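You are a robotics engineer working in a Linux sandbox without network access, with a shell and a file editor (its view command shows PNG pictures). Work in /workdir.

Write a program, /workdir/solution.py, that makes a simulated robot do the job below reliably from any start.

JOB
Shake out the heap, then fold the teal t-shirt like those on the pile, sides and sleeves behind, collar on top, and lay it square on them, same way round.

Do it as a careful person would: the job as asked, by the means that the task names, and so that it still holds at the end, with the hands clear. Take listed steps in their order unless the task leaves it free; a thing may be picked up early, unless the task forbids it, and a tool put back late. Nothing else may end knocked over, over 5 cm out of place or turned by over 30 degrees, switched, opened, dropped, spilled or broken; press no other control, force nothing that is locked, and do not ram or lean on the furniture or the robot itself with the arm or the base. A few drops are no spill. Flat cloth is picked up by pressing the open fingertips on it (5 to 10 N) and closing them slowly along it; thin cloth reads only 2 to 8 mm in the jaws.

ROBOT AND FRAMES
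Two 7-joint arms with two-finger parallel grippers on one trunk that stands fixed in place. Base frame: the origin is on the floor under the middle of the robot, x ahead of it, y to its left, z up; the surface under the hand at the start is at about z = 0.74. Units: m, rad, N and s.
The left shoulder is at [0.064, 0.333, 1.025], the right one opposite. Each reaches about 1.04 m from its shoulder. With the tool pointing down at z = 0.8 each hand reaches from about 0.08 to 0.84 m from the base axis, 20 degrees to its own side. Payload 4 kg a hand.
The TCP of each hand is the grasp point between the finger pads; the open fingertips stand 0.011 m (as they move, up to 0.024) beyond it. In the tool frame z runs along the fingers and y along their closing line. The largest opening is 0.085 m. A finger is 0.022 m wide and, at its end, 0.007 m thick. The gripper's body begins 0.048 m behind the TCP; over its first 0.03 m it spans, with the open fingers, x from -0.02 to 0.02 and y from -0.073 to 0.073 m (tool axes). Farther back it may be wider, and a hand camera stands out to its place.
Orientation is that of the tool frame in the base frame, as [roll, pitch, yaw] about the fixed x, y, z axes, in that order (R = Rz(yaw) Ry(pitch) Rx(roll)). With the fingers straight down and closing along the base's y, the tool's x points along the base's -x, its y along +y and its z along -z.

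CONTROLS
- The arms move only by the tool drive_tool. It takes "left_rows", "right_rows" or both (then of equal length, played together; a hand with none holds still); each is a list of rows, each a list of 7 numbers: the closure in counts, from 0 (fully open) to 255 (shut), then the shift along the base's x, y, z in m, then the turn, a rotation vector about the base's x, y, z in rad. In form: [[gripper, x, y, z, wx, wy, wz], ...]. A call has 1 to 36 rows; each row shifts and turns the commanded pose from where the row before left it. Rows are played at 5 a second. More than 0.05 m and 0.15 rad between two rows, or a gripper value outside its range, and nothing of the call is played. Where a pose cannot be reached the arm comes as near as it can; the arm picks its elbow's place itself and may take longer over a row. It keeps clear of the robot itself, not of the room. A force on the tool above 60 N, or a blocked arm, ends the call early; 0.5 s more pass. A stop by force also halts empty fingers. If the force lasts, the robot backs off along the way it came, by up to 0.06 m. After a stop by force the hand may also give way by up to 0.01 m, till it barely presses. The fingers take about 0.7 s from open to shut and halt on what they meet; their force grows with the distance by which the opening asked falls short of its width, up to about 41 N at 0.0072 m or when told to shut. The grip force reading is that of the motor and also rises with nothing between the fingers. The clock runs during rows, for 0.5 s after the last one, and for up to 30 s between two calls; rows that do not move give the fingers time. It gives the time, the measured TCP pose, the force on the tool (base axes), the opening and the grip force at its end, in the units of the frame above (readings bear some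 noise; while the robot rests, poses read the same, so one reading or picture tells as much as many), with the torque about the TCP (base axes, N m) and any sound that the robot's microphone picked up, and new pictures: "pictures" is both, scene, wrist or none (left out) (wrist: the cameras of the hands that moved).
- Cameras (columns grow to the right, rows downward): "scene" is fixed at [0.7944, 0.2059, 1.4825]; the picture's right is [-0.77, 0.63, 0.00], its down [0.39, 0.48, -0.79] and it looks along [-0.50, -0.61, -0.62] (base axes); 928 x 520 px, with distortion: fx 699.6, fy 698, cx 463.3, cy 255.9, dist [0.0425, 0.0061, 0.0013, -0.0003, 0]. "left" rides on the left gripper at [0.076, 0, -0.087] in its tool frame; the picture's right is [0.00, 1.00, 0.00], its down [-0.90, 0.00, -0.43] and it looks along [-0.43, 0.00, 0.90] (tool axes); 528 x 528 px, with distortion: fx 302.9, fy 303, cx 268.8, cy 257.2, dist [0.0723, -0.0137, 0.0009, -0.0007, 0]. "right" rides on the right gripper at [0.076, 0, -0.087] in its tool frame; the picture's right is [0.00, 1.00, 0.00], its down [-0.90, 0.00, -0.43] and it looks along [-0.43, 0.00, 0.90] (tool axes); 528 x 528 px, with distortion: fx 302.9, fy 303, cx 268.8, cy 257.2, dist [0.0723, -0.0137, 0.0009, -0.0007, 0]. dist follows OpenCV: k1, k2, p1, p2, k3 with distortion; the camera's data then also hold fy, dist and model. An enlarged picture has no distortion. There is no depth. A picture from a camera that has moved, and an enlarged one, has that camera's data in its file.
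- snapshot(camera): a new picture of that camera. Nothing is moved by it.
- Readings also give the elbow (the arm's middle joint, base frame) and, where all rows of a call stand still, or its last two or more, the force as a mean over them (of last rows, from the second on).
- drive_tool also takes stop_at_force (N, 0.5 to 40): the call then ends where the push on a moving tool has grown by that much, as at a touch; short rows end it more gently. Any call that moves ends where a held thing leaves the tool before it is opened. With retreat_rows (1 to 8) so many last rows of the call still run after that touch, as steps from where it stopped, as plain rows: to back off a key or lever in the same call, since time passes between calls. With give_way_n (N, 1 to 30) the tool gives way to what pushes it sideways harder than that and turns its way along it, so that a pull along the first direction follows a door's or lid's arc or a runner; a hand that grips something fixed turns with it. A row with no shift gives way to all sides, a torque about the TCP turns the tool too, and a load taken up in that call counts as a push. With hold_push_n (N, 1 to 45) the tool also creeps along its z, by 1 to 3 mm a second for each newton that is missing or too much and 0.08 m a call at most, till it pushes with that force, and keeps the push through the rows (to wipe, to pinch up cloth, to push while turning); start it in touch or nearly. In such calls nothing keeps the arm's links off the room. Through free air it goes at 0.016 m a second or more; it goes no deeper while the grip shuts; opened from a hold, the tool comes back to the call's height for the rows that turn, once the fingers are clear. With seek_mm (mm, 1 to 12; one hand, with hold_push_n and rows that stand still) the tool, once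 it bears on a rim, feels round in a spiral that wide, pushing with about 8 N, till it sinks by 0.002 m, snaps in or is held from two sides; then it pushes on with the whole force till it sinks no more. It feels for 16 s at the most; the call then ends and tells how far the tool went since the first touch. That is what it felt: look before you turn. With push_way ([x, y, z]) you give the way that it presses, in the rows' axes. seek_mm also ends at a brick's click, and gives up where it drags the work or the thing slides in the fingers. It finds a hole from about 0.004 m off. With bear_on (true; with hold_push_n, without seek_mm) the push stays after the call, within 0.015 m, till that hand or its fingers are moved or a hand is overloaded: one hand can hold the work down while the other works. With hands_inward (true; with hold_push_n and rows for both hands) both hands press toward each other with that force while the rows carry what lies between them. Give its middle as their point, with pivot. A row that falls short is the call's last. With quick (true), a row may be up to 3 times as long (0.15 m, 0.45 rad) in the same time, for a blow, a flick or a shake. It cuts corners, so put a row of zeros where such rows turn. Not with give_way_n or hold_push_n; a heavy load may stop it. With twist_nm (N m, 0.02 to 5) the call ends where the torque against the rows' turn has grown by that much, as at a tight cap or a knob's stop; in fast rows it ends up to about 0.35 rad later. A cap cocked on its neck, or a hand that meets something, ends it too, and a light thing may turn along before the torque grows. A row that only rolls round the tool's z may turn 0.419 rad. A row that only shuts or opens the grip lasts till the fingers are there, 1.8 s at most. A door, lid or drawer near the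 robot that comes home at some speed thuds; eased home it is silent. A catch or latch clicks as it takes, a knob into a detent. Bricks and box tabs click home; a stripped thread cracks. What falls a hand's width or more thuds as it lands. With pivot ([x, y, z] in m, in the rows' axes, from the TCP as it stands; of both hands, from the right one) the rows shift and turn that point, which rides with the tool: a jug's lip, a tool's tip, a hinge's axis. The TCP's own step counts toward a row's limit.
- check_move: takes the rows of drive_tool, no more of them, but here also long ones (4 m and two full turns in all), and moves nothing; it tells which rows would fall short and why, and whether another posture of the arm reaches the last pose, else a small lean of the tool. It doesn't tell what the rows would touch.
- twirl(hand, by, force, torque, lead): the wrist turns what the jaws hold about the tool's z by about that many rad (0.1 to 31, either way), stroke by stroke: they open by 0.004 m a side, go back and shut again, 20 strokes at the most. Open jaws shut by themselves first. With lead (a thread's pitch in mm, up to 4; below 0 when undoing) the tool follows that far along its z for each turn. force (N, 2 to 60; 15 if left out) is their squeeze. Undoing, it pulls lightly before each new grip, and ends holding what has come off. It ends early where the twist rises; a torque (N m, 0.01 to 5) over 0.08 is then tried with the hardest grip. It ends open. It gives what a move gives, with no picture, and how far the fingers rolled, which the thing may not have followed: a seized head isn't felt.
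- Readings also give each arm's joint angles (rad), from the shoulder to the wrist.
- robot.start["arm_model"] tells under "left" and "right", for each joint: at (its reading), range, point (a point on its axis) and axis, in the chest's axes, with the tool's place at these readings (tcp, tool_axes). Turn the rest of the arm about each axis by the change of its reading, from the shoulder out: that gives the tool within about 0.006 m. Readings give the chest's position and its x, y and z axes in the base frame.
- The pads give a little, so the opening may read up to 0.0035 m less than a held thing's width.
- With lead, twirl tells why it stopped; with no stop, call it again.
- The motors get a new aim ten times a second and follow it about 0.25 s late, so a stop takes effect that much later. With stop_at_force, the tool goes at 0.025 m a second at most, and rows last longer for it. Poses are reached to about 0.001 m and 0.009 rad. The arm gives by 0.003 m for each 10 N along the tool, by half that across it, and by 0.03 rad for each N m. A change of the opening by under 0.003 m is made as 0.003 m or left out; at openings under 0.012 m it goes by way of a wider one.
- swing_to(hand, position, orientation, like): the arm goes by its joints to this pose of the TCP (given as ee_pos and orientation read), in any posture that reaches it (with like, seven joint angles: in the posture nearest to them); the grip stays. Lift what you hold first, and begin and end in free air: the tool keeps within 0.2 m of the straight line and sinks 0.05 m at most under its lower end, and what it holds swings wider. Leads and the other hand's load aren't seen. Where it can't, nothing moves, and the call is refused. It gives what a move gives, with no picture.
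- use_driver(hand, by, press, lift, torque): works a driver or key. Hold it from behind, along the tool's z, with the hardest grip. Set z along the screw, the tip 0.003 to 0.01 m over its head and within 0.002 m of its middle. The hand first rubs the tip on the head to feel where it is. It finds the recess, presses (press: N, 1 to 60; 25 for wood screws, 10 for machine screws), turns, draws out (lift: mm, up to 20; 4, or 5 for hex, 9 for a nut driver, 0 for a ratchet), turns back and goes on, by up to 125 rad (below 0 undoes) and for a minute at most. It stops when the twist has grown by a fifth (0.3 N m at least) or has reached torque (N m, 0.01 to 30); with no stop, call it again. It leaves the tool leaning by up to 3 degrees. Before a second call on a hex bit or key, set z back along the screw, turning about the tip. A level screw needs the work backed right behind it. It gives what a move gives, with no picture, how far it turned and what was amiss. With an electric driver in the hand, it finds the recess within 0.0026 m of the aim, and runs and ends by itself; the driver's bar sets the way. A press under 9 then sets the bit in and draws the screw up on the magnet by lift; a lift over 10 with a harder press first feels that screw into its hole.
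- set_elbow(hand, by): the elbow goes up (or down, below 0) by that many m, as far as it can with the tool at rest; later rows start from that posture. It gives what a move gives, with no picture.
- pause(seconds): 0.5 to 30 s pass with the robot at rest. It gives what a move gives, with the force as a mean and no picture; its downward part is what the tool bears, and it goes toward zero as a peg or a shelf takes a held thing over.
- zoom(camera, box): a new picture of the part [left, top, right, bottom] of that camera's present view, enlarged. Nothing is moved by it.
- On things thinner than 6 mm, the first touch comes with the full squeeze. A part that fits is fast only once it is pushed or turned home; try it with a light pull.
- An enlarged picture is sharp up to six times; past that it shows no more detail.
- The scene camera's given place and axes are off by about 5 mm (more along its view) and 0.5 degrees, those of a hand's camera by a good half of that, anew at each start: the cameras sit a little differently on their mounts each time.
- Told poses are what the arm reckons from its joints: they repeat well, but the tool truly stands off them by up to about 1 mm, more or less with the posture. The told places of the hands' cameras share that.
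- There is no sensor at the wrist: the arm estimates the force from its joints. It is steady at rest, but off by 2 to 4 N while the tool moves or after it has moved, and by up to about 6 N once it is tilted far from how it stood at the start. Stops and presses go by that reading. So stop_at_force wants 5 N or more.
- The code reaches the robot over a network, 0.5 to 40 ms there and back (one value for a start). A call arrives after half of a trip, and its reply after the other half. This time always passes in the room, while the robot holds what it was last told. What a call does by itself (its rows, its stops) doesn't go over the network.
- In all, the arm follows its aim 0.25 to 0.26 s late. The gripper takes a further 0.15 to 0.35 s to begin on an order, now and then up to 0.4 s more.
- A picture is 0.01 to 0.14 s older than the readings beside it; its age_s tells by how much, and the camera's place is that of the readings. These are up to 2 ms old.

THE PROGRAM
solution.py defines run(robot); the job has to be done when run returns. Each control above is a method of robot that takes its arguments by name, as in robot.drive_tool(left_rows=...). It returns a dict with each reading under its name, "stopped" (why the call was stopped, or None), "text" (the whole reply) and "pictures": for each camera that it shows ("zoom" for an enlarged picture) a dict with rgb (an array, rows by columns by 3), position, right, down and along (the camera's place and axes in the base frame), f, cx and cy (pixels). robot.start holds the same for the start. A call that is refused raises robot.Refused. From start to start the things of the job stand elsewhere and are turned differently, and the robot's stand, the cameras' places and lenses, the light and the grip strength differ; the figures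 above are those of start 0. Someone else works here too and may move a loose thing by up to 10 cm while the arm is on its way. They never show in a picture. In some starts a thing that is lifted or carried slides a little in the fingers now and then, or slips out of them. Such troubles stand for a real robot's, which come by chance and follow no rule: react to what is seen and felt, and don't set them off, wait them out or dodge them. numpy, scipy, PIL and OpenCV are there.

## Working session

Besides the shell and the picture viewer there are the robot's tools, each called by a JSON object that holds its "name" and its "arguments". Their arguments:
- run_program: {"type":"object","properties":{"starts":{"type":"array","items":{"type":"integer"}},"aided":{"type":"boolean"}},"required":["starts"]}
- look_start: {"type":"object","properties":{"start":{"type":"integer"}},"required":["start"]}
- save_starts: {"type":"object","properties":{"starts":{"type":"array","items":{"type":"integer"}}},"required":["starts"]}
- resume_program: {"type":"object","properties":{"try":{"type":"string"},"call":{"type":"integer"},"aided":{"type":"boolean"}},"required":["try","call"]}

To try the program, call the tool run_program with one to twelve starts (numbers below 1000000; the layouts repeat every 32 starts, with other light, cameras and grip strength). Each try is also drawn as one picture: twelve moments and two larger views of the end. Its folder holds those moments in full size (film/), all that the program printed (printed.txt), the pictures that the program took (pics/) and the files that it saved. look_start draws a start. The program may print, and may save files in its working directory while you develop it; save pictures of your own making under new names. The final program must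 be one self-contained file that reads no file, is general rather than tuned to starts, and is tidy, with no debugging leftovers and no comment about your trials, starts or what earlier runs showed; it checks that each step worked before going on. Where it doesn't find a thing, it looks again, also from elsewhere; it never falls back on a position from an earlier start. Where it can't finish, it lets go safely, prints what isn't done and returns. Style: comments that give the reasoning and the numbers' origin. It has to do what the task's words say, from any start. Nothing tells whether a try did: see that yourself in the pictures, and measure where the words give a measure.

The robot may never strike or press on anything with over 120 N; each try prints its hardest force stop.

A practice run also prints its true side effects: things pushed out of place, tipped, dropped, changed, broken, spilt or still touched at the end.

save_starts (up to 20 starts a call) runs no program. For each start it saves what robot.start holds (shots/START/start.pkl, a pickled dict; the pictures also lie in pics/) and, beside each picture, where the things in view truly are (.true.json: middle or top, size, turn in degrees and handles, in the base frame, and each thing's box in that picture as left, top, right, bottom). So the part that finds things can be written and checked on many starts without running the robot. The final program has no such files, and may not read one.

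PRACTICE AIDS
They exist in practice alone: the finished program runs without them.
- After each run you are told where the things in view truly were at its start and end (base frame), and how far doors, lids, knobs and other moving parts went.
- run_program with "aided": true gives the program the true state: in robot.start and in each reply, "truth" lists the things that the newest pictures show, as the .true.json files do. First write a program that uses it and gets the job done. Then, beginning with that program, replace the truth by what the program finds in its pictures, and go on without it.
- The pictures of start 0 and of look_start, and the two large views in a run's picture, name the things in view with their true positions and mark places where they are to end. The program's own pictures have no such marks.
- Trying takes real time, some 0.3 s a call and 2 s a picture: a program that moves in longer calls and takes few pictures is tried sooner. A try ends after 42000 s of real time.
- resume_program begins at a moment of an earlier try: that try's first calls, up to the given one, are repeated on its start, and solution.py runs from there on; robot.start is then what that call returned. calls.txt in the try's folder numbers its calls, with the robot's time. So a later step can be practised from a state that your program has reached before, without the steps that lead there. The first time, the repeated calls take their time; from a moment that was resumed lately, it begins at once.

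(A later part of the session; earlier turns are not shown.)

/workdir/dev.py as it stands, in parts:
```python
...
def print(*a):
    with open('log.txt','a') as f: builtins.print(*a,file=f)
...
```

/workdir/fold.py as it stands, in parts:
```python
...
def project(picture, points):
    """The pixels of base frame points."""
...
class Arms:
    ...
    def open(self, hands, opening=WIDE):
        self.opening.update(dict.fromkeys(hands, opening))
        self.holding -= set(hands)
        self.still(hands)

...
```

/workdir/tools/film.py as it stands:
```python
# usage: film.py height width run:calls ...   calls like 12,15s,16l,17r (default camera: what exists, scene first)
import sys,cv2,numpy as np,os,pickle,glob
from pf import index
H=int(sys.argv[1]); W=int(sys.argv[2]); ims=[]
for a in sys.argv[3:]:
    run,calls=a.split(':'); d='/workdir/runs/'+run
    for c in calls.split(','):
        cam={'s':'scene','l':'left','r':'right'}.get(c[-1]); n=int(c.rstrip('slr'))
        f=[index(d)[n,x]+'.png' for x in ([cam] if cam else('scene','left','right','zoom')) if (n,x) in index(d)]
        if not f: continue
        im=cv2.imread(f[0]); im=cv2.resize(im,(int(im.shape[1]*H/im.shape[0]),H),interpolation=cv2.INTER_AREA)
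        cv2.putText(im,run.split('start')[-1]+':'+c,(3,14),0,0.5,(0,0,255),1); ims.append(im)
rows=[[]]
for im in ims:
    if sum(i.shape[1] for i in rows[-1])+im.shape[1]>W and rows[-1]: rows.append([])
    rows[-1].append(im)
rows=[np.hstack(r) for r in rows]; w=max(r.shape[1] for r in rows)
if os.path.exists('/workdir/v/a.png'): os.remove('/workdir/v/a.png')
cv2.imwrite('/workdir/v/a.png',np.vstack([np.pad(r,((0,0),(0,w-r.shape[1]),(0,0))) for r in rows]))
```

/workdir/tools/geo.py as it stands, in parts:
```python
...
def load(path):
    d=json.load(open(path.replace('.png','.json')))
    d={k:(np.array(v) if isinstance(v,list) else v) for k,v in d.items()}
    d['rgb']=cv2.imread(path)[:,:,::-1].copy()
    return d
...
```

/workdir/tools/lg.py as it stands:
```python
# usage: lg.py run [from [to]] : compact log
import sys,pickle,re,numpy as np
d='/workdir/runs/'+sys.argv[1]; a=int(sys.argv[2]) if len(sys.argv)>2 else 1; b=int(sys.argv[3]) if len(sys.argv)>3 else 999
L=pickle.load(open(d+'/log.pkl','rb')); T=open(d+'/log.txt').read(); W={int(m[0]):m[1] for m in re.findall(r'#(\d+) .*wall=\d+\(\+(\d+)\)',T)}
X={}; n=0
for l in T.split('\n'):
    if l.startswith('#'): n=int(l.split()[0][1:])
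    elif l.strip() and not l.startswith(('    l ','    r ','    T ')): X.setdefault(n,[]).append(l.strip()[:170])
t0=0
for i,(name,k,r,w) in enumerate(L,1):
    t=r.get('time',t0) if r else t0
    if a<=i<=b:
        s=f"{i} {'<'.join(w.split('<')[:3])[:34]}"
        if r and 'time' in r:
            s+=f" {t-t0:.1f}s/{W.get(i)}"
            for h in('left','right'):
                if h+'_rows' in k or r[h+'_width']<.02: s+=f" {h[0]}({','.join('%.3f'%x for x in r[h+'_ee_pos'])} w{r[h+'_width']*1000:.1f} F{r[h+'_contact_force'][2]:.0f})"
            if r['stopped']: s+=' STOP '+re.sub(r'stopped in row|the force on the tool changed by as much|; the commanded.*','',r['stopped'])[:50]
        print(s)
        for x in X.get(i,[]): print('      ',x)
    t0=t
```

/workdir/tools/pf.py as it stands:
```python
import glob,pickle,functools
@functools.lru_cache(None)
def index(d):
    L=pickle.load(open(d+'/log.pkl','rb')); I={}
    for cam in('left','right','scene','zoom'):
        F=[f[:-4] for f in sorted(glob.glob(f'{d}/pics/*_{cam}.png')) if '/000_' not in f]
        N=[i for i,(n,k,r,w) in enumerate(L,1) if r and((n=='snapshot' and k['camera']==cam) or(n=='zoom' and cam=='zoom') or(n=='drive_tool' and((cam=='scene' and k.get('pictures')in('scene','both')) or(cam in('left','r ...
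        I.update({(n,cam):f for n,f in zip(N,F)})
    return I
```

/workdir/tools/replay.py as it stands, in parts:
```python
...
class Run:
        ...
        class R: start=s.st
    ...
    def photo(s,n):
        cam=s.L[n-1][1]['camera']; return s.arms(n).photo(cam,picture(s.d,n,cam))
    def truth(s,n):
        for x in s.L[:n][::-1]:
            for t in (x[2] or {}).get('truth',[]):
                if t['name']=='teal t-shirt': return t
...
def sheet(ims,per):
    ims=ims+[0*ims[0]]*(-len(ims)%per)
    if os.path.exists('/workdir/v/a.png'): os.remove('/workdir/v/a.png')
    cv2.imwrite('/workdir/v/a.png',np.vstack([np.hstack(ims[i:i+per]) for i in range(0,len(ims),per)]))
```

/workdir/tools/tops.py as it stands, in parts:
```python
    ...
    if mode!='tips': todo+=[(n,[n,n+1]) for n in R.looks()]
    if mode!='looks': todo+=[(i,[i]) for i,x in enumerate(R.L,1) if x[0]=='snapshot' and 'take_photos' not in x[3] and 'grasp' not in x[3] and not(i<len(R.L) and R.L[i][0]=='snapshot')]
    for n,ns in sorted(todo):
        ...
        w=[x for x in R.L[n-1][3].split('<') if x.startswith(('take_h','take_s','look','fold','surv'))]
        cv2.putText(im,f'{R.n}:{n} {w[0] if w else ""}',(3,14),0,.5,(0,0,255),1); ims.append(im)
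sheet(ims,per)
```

View /workdir/v/a.png

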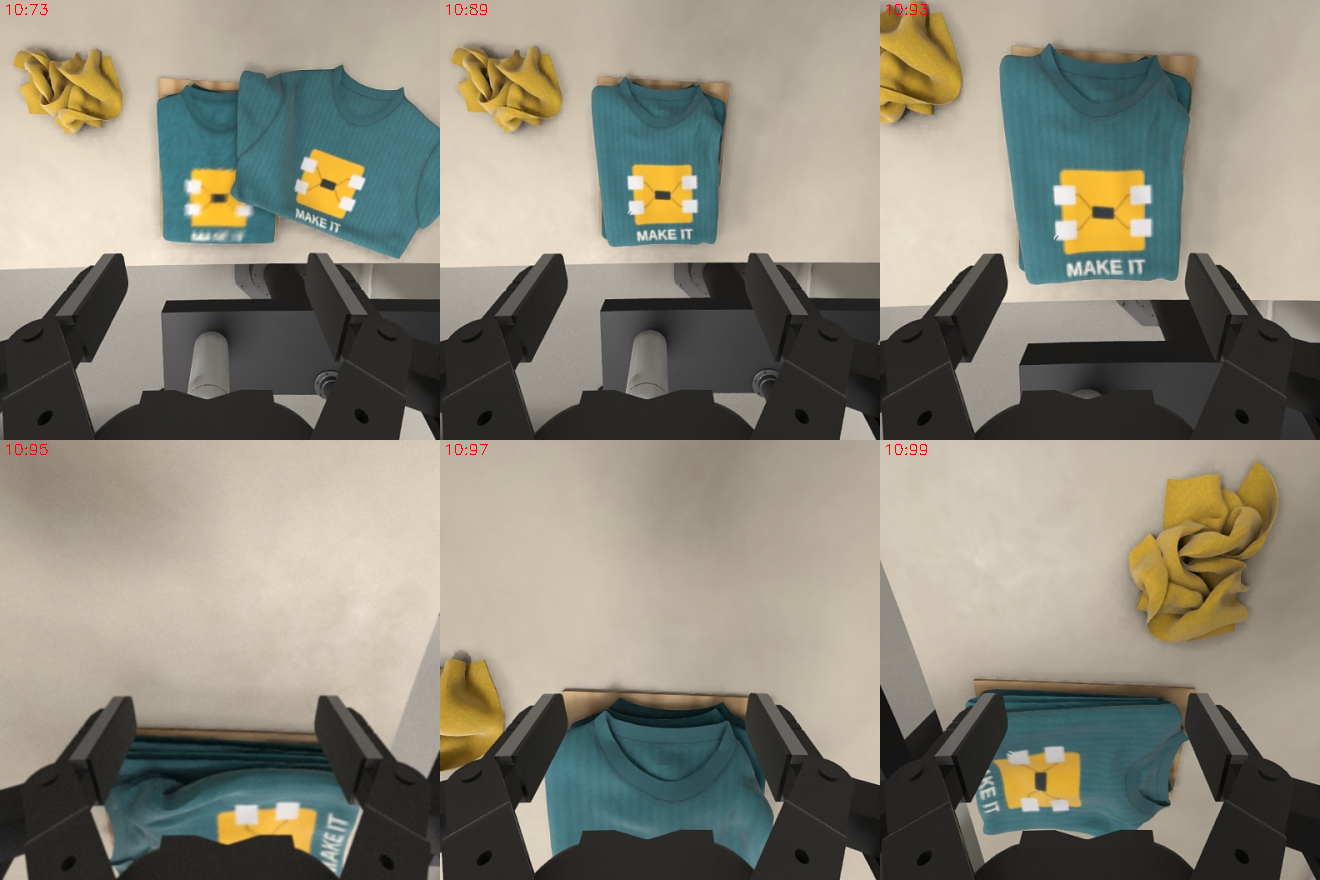

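```bash
cd /workdir/tools; cat > trails.py <<'E'
import sys,pickle,numpy as np,glob
from scipy.spatial.transform import Rotation as Rot
N=['H0','H1','S0','S1','N']
def tip(r,h): return np.array(r[h+'_ee_pos'])+Rot.from_euler('xyz',r[h+'_orientation']).apply([0,0,.022])
def tr(r):
    for t in r.get('truth',[]):
        if t['name']=='teal t-shirt' and 'own_corners' in t: return np.array(t['own_corners']+[t['neck']])
for d in sorted(glob.glob('/workdir/runs/'+sys.argv[1]+'_*')):
    L=pickle.load(open(d+'/log.pkl','rb')); print('==',d[-11:]); T=None; hang=''
    for i,(n,k,r,w) in enumerate(L,1):
        if not r: continue
        if tr(r) is not None: T=tr(r); age=i
        if 'shake<trail' in w and tr(r) is not None:
            h=[h for h in('left','right') if h+'_rows' in k][0]; p=tip(r,h); D=np.linalg.norm(T-p,axis=1)
            hang=f"{h[0]} holds {N[D.argmin()]}~{D.min():.3f} w{r[h+'_width']*1000:.1f} drops "+' '.join(f'{a}:{x:.2f}' for a,x in zip(N,p[2]-T[:,2]))
        if w.startswith('shut<pinch') and 'take_extreme' in w and not(i<len(L) and L[i][3].startswith('shut')):
            h=[h for h in('left','right') if h+'_rows' in k][0]; o='left' if h=='right' else 'right'; p=tip(r,h); D=np.linalg.norm(T-p,axis=1); j=D.argsort()
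            print(f" #{i} {hang} | {w.split('<')[4][:6]} {h[0]} takes {N[j[0]]}~{D[j[0]]:.3f} {N[j[1]]}~{D[j[1]]:.3f} w{r[h+'_width']*1000:.1f} behind {np.linalg.norm((p-tip(r,o))[:2]):.3f}",'' if age>=i-1 else f'(old {i-age})'); hang=''
E
python trails.py 013
```

```text
== /013_start0
 #19 r holds N~0.098 w6.9 drops H0:0.44 H1:0.56 S0:0.40 S1:0.18 N:0.08 | trail l takes H1~0.025 H0~0.129 w6.3 behind 0.320 
 #31 l holds H1~0.029 w5.1 drops H0:0.18 H1:0.03 S0:0.53 S1:0.61 N:0.63 | trail r takes N~0.031 S0~0.043 w6.0 behind 0.213 
 #42 r holds N~0.032 w4.8 drops H0:0.60 H1:0.61 S0:0.31 S1:0.23 N:0.02 | trail l takes H1~0.055 H0~0.099 w5.1 behind 0.207 
 #53 l holds H1~0.176 w4.8 drops H0:0.21 H1:0.17 S0:0.60 S1:0.62 N:0.61 | trail r takes N~0.068 S0~0.080 w6.9 behind 0.302 
 #65 r holds S1~0.123 w6.0 drops H0:0.53 H1:0.69 S0:0.47 S1:0.12 N:0.11 | trail l takes H1~0.020 H0~0.040 w4.5 behind 0.181 
 #89 r holds H0~0.173 w2.4 drops H0:0.17 H1:0.48 S0:0.64 S1:0.33 N:0.48 | trail l takes S0~0.012 H1~0.122 w5.7 behind 0.408 
== /013_start1
 #19 r holds N~0.092 w7.6 drops H0:0.43 H1:0.38 S0:0.30 S1:0.15 N:0.07 | trail l takes H0~0.043 H1~0.100 w3.6 behind 0.183 
 #30 l holds H0~0.057 w3.6 drops H0:0.05 H1:0.33 S0:0.64 S1:0.50 N:0.58 | trail r takes S0~0.084 N~0.111 w6.4 behind 0.283 
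 #41 r holds S0~0.088 w6.0 drops H0:0.62 H1:0.51 S0:0.07 S1:0.38 N:0.13 | trail l takes H0~0.008 H1~0.153 w4.0 behind 0.251 
 #52 l holds H0~0.008 w4.0 drops H0:0.01 H1:0.35 S0:0.70 S1:0.54 N:0.63 | trail r takes S0~0.045 N~0.084 w6.0 behind 0.322 
 #64 r holds S0~0.036 w5.2 drops H0:0.63 H1:0.49 S0:0.01 S1:0.44 N:0.13 | trail l takes H0~0.031 S1~0.188 w4.8 behind 0.208 
 #88 r holds H0~0.210 w4.8 drops H0:0.20 H1:0.30 S0:0.51 S1:0.33 N:0.40 | trail l takes S0~0.017 N~0.082 w3.6 behind 0.245 
== 013_start10
 #19 r holds N~0.085 w9.1 drops H0:0.43 H1:0.54 S0:0.41 S1:0.18 N:0.07 | trail l takes H1~0.024 H0~0.118 w8.0 behind 0.299 
 #30 l holds H1~0.042 w4.8 drops H0:0.34 H1:0.03 S0:0.58 S1:0.72 N:0.70 | trail r takes S1~0.042 S0~0.100 w6.4 behind 0.372 
 #44  | take_s r takes S0~0.022 H0~0.188 w5.1 behind 0.503 
== 013_start11
 #19 r holds N~0.095 w7.9 drops H0:0.44 H1:0.56 S0:0.40 S1:0.17 N:0.08 | trail l takes H1~0.028 H0~0.105 w8.4 behind 0.269 
 #30 l holds H0~0.104 w7.2 drops H0:0.09 H1:0.23 S0:0.62 S1:0.53 N:0.60 | trail r takes S0~0.034 N~0.067 w8.4 behind 0.262 
 #41 r holds S0~0.037 w7.2 drops H0:0.72 H1:0.50 S0:0.03 S1:0.59 N:0.23 | trail l takes H0~0.037 H1~0.099 w6.5 behind 0.272 
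 #52 l holds H0~0.039 w4.3 drops H0:0.03 H1:0.38 S0:0.73 S1:0.52 N:0.65 | trail r takes S0~0.022 N~0.122 w4.3 behind 0.304 
 #63 r holds S0~0.022 w4.0 drops H0:0.74 H1:0.50 S0:0.01 S1:0.65 N:0.31 | trail l takes H0~0.037 S1~0.162 w3.6 behind 0.354 
 #77  | take_s r takes S1~0.026 H1~0.202 w4.0 behind 0.478 
== 013_start16
 #19 r holds N~0.092 w7.9 drops H0:0.44 H1:0.55 S0:0.41 S1:0.19 N:0.07 | trail l takes H1~0.028 H0~0.127 w4.3 behind 0.318 
 #30 l holds H1~0.093 w4.1 drops H0:0.27 H1:0.08 S0:0.55 S1:0.65 N:0.62 | trail r takes S1~0.011 S0~0.063 w5.5 behind 0.288 
 #42 r holds S1~0.011 w5.3 drops H0:0.50 H1:0.72 S0:0.67 S1:0.01 N:0.34 | trail l takes H1~0.024 S0~0.025 w3.1 behind 0.271 
 #53 l holds H1~0.026 w3.1 drops H0:0.44 H1:0.02 S0:0.55 S1:0.77 N:0.70 | trail r takes N~0.037 S1~0.177 w6.0 behind 0.427 
 #68  | take_s r takes H0~0.011 S0~0.255 w1.7 behind 0.440 
 #88  | grasp r takes H1~0.084 H0~0.357 w4.8 behind 0.333 
== 013_start18
 #19 r holds N~0.091 w6.8 drops H0:0.45 H1:0.55 S0:0.41 S1:0.18 N:0.07 | trail l takes H1~0.008 H0~0.146 w4.4 behind 0.311 
 #30 l holds H1~0.008 w4.4 drops H0:0.41 H1:0.01 S0:0.54 S1:0.74 N:0.67 | trail r takes S1~0.107 N~0.130 w4.0 behind 0.402 
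 #44  | take_s r takes S0~0.020 H0~0.139 w5.2 behind 0.498 
== 013_start19
 #19 r holds N~0.088 w7.2 drops H0:0.44 H1:0.55 S0:0.40 S1:0.18 N:0.07 | trail l takes H1~0.022 H0~0.144 w6.4 behind 0.322 
 #30 l holds H1~0.022 w4.8 drops H0:0.22 H1:0.01 S0:0.52 S1:0.64 N:0.66 | trail r takes S1~0.024 S0~0.133 w4.8 behind 0.317 
 #41 r holds S1~0.024 w4.8 drops H0:0.48 H1:0.71 S0:0.63 S1:0.01 N:0.29 | trail l takes H1~0.012 S0~0.110 w4.4 behind 0.299 
 #52 l holds H1~0.026 w4.0 drops H0:0.43 H1:0.03 S0:0.56 S1:0.77 N:0.69 | trail r takes N~0.021 S1~0.110 w6.8 behind 0.395 
 #70  | take_s r takes N~0.029 S1~0.233 w8.0 behind 0.705 
 #80 r holds N~0.029 w7.6 drops H0:0.57 H1:0.65 S0:0.35 S1:0.18 N:-0.02 | trail l takes H1~0.028 H0~0.086 w7.2 behind 0.221 
== /013_start2
 #19 r holds N~0.091 w8.4 drops H0:0.42 H1:0.54 S0:0.41 S1:0.18 N:0.07 | trail l takes H1~0.032 H0~0.078 w6.1 behind 0.282 
 #30 l holds H1~0.028 w5.7 drops H0:0.05 H1:0.01 S0:0.56 S1:0.58 N:0.62 | trail r takes S1~0.013 N~0.041 w7.6 behind 0.222 
 #41 r holds S1~0.016 w6.8 drops H0:0.51 H1:0.66 S0:0.28 S1:-0.01 N:0.04 | trail l takes H1~0.026 H0~0.251 w6.1 behind 0.254 
 #52 l holds H1~0.026 w4.6 drops H0:0.41 H1:0.01 S0:0.52 S1:0.74 N:0.68 | trail r takes N~0.105 S0~0.124 w6.1 behind 0.330 
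 #63 r holds N~0.108 w4.9 drops H0:0.57 H1:0.68 S0:0.45 S1:0.14 N:0.10 | trail l takes H1~0.025 H0~0.119 w4.9 behind 0.259 
 #87 r holds H1~0.119 w4.9 drops H0:0.31 H1:0.12 S0:0.42 S1:0.59 N:0.52 | trail l takes S1~0.005 S0~0.156 w4.9 behind 0.345 
== 013_start20
 #19 r holds N~0.079 w8.5 drops H0:0.42 H1:0.53 S0:0.41 S1:0.18 N:0.07 | trail l takes H1~0.032 H0~0.126 w9.2 behind 0.276 Traceback (most recent call last):
  File "/workdir/tools/trails.py", line 17, in <module>
    h=[h for h in('left','right') if h+'_rows' in k][0]; o='left' if h=='right' else 'right'; p=tip(r,h); D=np.linalg.norm(T-p,axis=1); j=D.argsort()
      ~~~~~~~~~~~~~~~~~~~~~~~~~~~~~~~~~~~~~~~~~~~~~~^^^
IndexError: list index out of range
```

```bash
cd /workdir/tools; sed -i "s/if w.startswith('shut<pinch') and/if n=='drive_tool' and w.startswith('shut<pinch') and/" trails.py; python trails.py 013 | tail -32; python film.py 260 1300 013_start0:15 013_start1:15 013_start2:15 013_start10:15 013_start11:15 013_start16:15 013_start18:15 013_start19:15 013_start20:15 013_start27:15 013_start29:15 013_start31:15; python lg.py 013_start0 6 45
```

```text
 #19 r holds N~0.091 w8.4 drops H0:0.42 H1:0.54 S0:0.41 S1:0.18 N:0.07 | trail l takes H1~0.032 H0~0.078 w6.1 behind 0.282 
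 #30 l holds H1~0.028 w5.7 drops H0:0.05 H1:0.01 S0:0.56 S1:0.58 N:0.62 | trail r takes S1~0.013 N~0.041 w7.6 behind 0.222 
 #41 r holds S1~0.016 w6.8 drops H0:0.51 H1:0.66 S0:0.28 S1:-0.01 N:0.04 | trail l takes H1~0.026 H0~0.251 w6.1 behind 0.254 
 #52 l holds H1~0.026 w4.6 drops H0:0.41 H1:0.01 S0:0.52 S1:0.74 N:0.68 | trail r takes N~0.105 S0~0.124 w6.1 behind 0.330 
 #63 r holds N~0.108 w4.9 drops H0:0.57 H1:0.68 S0:0.45 S1:0.14 N:0.10 | trail l takes H1~0.025 H0~0.119 w4.9 behind 0.259 
 #87 r holds H1~0.119 w4.9 drops H0:0.31 H1:0.12 S0:0.42 S1:0.59 N:0.52 | trail l takes S1~0.005 S0~0.156 w4.9 behind 0.345 
== 013_start20
 #19 r holds N~0.079 w8.5 drops H0:0.42 H1:0.53 S0:0.41 S1:0.18 N:0.07 | trail l takes H1~0.032 H0~0.126 w9.2 behind 0.276 
 #61 r holds H1~0.121 w4.9 drops H0:0.13 H1:0.11 S0:0.44 S1:0.49 N:0.54 | trail l takes N~0.030 S0~0.079 w5.9 behind 0.315 
 #72 l holds N~0.029 w5.2 drops H0:0.58 H1:0.65 S0:0.35 S1:0.20 N:0.02 | trail r takes H1~0.009 H0~0.126 w4.0 behind 0.284 
 #83 r holds H1~0.047 w3.6 drops H0:0.29 H1:0.04 S0:0.48 S1:0.67 N:0.61 | trail l takes S1~0.015 N~0.089 w4.0 behind 0.242 
 #94 l holds S1~0.014 w4.0 drops H0:0.52 H1:0.75 S0:0.67 S1:0.00 N:0.34 | trail r takes H1~0.028 S0~0.092 w2.9 behind 0.342 
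== 013_start27
 #19 r holds N~0.087 w6.1 drops H0:0.46 H1:0.56 S0:0.39 S1:0.18 N:0.07 | trail l takes H1~0.028 H0~0.114 w6.3 behind 0.329 
 #30 l holds H1~0.037 w5.3 drops H0:0.21 H1:0.02 S0:0.50 S1:0.60 N:0.59 | trail r takes S1~0.037 N~0.095 w4.8 behind 0.246 
 #41 r holds S1~0.035 w4.4 drops H0:0.48 H1:0.72 S0:0.65 S1:0.03 N:0.32 | trail l takes H1~0.019 S0~0.074 w6.7 behind 0.293 
 #52 l holds H1~0.029 w6.1 drops H0:0.20 H1:0.02 S0:0.54 S1:0.64 N:0.64 | trail r takes N~0.014 S0~0.094 w7.6 behind 0.290 
 #64 r holds N~0.014 w7.1 drops H0:0.61 H1:0.55 S0:0.20 S1:0.33 N:-0.01 | trail l takes H0~0.016 H1~0.069 w3.6 behind 0.188 
 #89  | grasp r takes H1~0.018 H0~0.062 w6.3 behind 0.398 
== 013_start29
 #19 r holds N~0.078 w6.7 drops H0:0.45 H1:0.57 S0:0.40 S1:0.18 N:0.06 | trail l takes H1~0.032 H0~0.091 w6.7 behind 0.307 
 #30 l holds H1~0.133 w4.5 drops H0:0.24 H1:0.11 S0:0.59 S1:0.63 N:0.63 | trail r takes S1~0.033 N~0.099 w6.7 behind 0.267 
 #42 r holds S1~0.033 w6.1 drops H0:0.51 H1:0.73 S0:0.66 S1:0.03 N:0.31 | trail l takes H1~0.024 S0~0.149 w3.8 behind 0.352 
 #57  | take_s r takes S0~0.018 H0~0.251 w4.5 behind 0.512 
== 013_start31
 #19 r holds N~0.084 w6.7 drops H0:0.45 H1:0.56 S0:0.41 S1:0.18 N:0.07 | trail l takes H1~0.034 H0~0.117 w7.6 behind 0.309 
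 #31 l holds H1~0.046 w5.9 drops H0:0.24 H1:0.05 S0:0.54 S1:0.64 N:0.62 | trail r takes S1~0.030 N~0.065 w4.3 behind 0.246 
 #42 r holds S1~0.029 w4.3 drops H0:0.45 H1:0.69 S0:0.28 S1:0.03 N:0.05 | trail l takes H1~0.035 H0~0.231 w5.7 behind 0.210 
 #53 l holds H1~0.036 w5.7 drops H0:0.40 H1:0.03 S0:0.48 S1:0.73 N:0.63 | trail r takes S1~0.030 N~0.151 w3.5 behind 0.325 
 #64 r holds S1~0.030 w3.5 drops H0:0.50 H1:0.73 S0:0.65 S1:0.02 N:0.32 | trail l takes H1~0.030 S0~0.172 w4.1 behind 0.295 
 #88 r holds H1~0.081 w8.9 drops H0:0.20 H1:0.03 S0:0.38 S1:0.55 N:0.52 | trail l takes S1~0.019 N~0.044 w5.7 behind 0.308 
 #99 l holds S1~0.038 w5.1 drops H0:0.59 H1:0.66 S0:0.38 S1:0.03 N:0.01 | trail r takes H1~0.010 H0~0.150 w7.6 behind 0.313 
6 move<grasp<step 2.3s/5 l(0.494,0.206,1.171 w85.2 F0) r(0.629,-0.379,1.041 w85.2 F-0)
7 photo<grasp<step
8 move<grasp<step 1.5s/21 r(0.644,-0.376,0.843 w85.2 F-0)
9 shut<grasp<step 6.2s/435 r(0.644,-0.376,0.844 w7.2 F-1)
10 move<trail<shake_out 2.1s/224 l(0.495,0.207,1.172 w85.2 F-1) r(0.594,-0.251,1.170 w7.2 F-3)
11 move<trail<shake_out 2.1s/255 r(0.543,-0.133,1.558 w6.9 F-4)
12 move<shake<trail 2.5s/222 r(0.540,-0.134,1.559 w6.9 F-2)
13 move<trail<shake_out 2.3s/268 l(0.494,0.207,1.171 w85.2 F-1) r(0.668,-0.249,1.253 w6.9 F-2)
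14 move<trail<shake_out 3.1s/154 l(0.574,-0.147,1.071 w85.2 F-1) r(0.861,-0.433,1.049 w6.9 F-1)
15 photo<take_extreme<trail
16 move<pinch<pinch 1.9s/92 l(0.630,-0.212,0.769 w50.4 F-1) r(0.862,-0.434,1.048 w6.9 F-2)
17 still<pinch<pinch 1.3s/79 l(0.631,-0.214,0.766 w50.7 F7) r(0.862,-0.434,1.048 w6.9 F-2)
18 still<pinch<pinch 1.7s/123 l(0.631,-0.217,0.770 w12.9 F10) r(0.861,-0.434,1.048 w6.9 F-2)
19 shut<pinch<pinch 6.1s/443 l(0.632,-0.216,0.770 w6.3 F9) r(0.862,-0.434,1.048 w6.9 F-2)
       tip 0.321 behind
20 still<open<shake_out 2.3s/244 l(0.632,-0.216,0.770 w6.3 F8) r(0.861,-0.436,1.048 w85.2 F-0)
21 move<trail<shake_out 2.3s/182 l(0.587,-0.162,1.157 w6.0 F-4) r(0.675,-0.464,1.171 w85.2 F-1)
22 move<trail<shake_out 2.7s/254 l(0.545,-0.113,1.555 w6.0 F-5)
23 move<shake<trail 1.8s/89 l(0.546,-0.111,1.553 w5.1 F-6)
24 move<trail<shake_out 2.9s/199 l(0.618,-0.148,1.406 w5.1 F-6) r(0.674,-0.463,1.171 w85.2 F0)
25 move<trail<shake_out 2.9s/290 l(0.862,-0.025,1.200 w4.8 F-3) r(0.508,-0.229,1.071 w85.2 F-0)
26 photo<take_extreme<trail
27 move<pinch<pinch 2.3s/194 l(0.861,-0.026,1.200 w4.8 F-4) r(0.667,-0.077,0.811 w50.4 F-1)
28 pinch<pinch<take_extreme 2.3s/153 l(0.861,-0.026,1.200 w4.8 F-4) r(0.667,-0.077,0.768 w50.4 F1)
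29 still<pinch<pinch 1.3s/77 l(0.861,-0.026,1.200 w4.8 F-4) r(0.668,-0.078,0.764 w50.7 F8)
30 still<pinch<pinch 1.8s/108 l(0.861,-0.026,1.200 w4.8 F-4) r(0.671,-0.079,0.768 w13.5 F10)
31 shut<pinch<pinch 6.1s/443 l(0.861,-0.026,1.200 w4.8 F-4) r(0.670,-0.078,0.768 w6.0 F9)
       tip 0.211 behind
32 still<open<shake_out 2.2s/346 l(0.861,-0.026,1.201 w84.9 F-3) r(0.670,-0.078,0.768 w6.0 F9)
33 move<trail<shake_out 3.2s/378 l(0.495,0.207,1.171 w84.9 F0) r(0.606,-0.104,1.163 w4.8 F-2)
34 move<trail<shake_out 2.0s/80 r(0.541,-0.133,1.559 w4.8 F-3)
35 move<shake<trail 2.5s/90 r(0.541,-0.133,1.558 w4.8 F-4)
36 move<trail<shake_out 3.0s/133 l(0.504,0.164,1.160 w84.9 F-1) r(0.712,-0.298,1.364 w4.8 F-2)
37 move<trail<shake_out 2.7s/141 l(0.573,-0.147,1.071 w84.9 F-1) r(0.860,-0.435,1.203 w4.8 F-2)
38 photo<take_extreme<trail
39 move<pinch<pinch 3.0s/171 l(0.776,-0.234,0.769 w50.1 F0) r(0.860,-0.435,1.203 w4.8 F-0)
40 still<pinch<pinch 1.3s/71 l(0.777,-0.236,0.767 w50.1 F6) r(0.859,-0.435,1.203 w4.8 F-1)
41 still<pinch<pinch 2.4s/132 l(0.777,-0.240,0.769 w12.3 F10) r(0.859,-0.435,1.203 w4.8 F-0)
42 shut<pinch<pinch 2.1s/107 l(0.778,-0.239,0.768 w5.1 F8) r(0.859,-0.435,1.203 w4.8 F-1)
       tip 0.206 behind
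43 still<open<shake_out 2.2s/140 l(0.778,-0.239,0.768 w5.1 F8) r(0.859,-0.437,1.204 w85.2 F-1)
44 move<trail<shake_out 2.5s/146 l(0.661,-0.174,1.154 w4.8 F-4) r(0.674,-0.463,1.171 w85.2 F-1)
45 move<trail<shake_out 2.1s/117 l(0.545,-0.111,1.555 w4.8 F-5)
```

View /workdir/v/a.png

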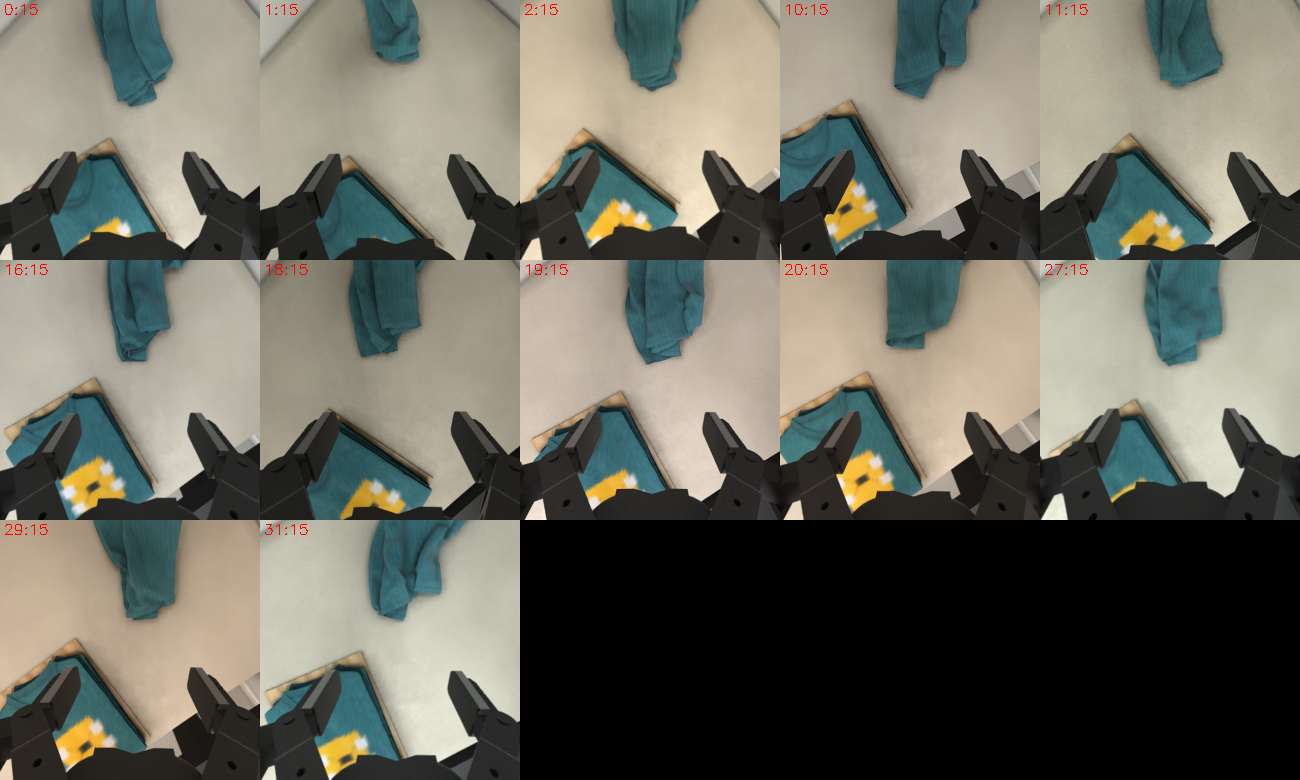

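```bash
cd /workdir/tools; cat > tipsheet.py <<'E'
# usage: tipsheet.py per size run:calls ... : wrist photos with true corners and next pinch
from replay import *
per,size=int(sys.argv[1]),int(sys.argv[2]); ims=[]
for a in sys.argv[3:]:
    name,calls=a.split(':'); R=Run(name)
    for n in map(int,calls.split(',')):
        while R.L[n-1][0]!='snapshot': n-=1
        pic=R.photo(n).picture; im=pic['rgb'][...,::-1].copy(); T=R.truth(n); im=cv2.resize(im,None,fx=2,fy=2,interpolation=cv2.INTER_CUBIC); im=np.clip(im*1.3,0,255).astype(np.uint8)
        P=lambda p:tuple(int(2*x[0]) for x in fold.project(pic,np.array([p],float))); c0=(528,300)
        for p,c,t in zip(T['own_corners']+[T['neck']],[(0,0,255)]*2+[(255,0,0)]*2+[(255,255,255)],['H0','H1','S0','S1','N']):
            if p[2]<1: cv2.circle(im,P(p),4,c,-1); cv2.putText(im,t,P(p),0,.6,c,1)
        for x in R.L[n:n+4]:
            if x[3].startswith('still<pinch') and x[2]:
                for h in fold.HANDS:
                    if h+'_rows' in x[1]:
                        p=np.array(x[2][h+'_ee_pos']); y=fold.Rotation.from_euler('xyz',x[2][h+'_orientation']).as_matrix(); p=p+.022*y[:,2]; w=x[2][h+'_width']/2
                        cv2.line(im,P(p-w*y[:,1]),P(p+w*y[:,1]),(0,255,0),1); c0=P(p)
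                break
        im=cv2.getRectSubPix(im,(520,520),(c0[0],c0[1]-120)); im=cv2.resize(im,(size,size),interpolation=cv2.INTER_AREA)
        cv2.putText(im,f'{R.n}:{n}',(3,14),0,.5,(0,0,255),1); ims.append(im)
sheet(ims,per)
E
python tipsheet.py 5 300 013_start10:30 013_start18:30 013_start11:52,30 013_start31:53,31 013_start1:52,30 013_start16:53,30 013_start19:52,30 013_start2:52,30 013_start27:30,52 013_start29:30 013_start0:31,53 013_start20:83
```

```text
(no output)
```

View /workdir/v/a.png

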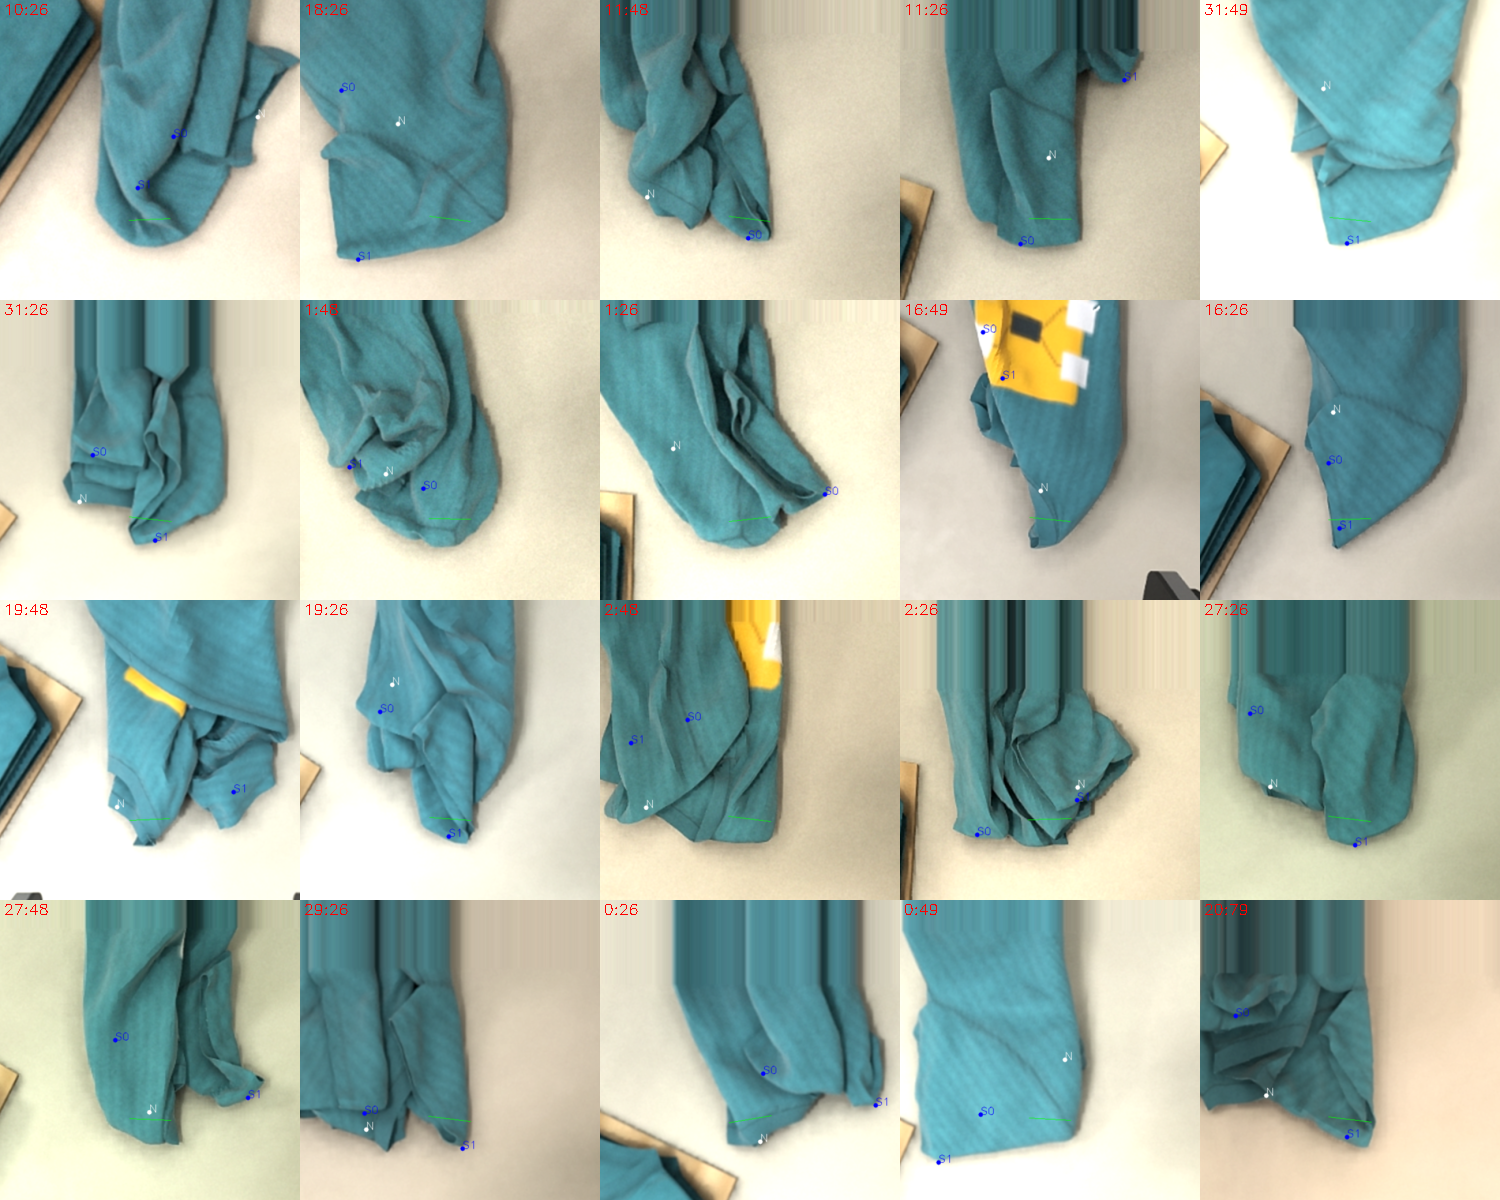

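```bash
cd /workdir/tools; python tops.py both .75 4 013_start10:35-75 013_start18:35-75 013_start11:68-91 013_start16:58-82 013_start19:58-66 013_start29:48-88
```

```text
(no output)
```

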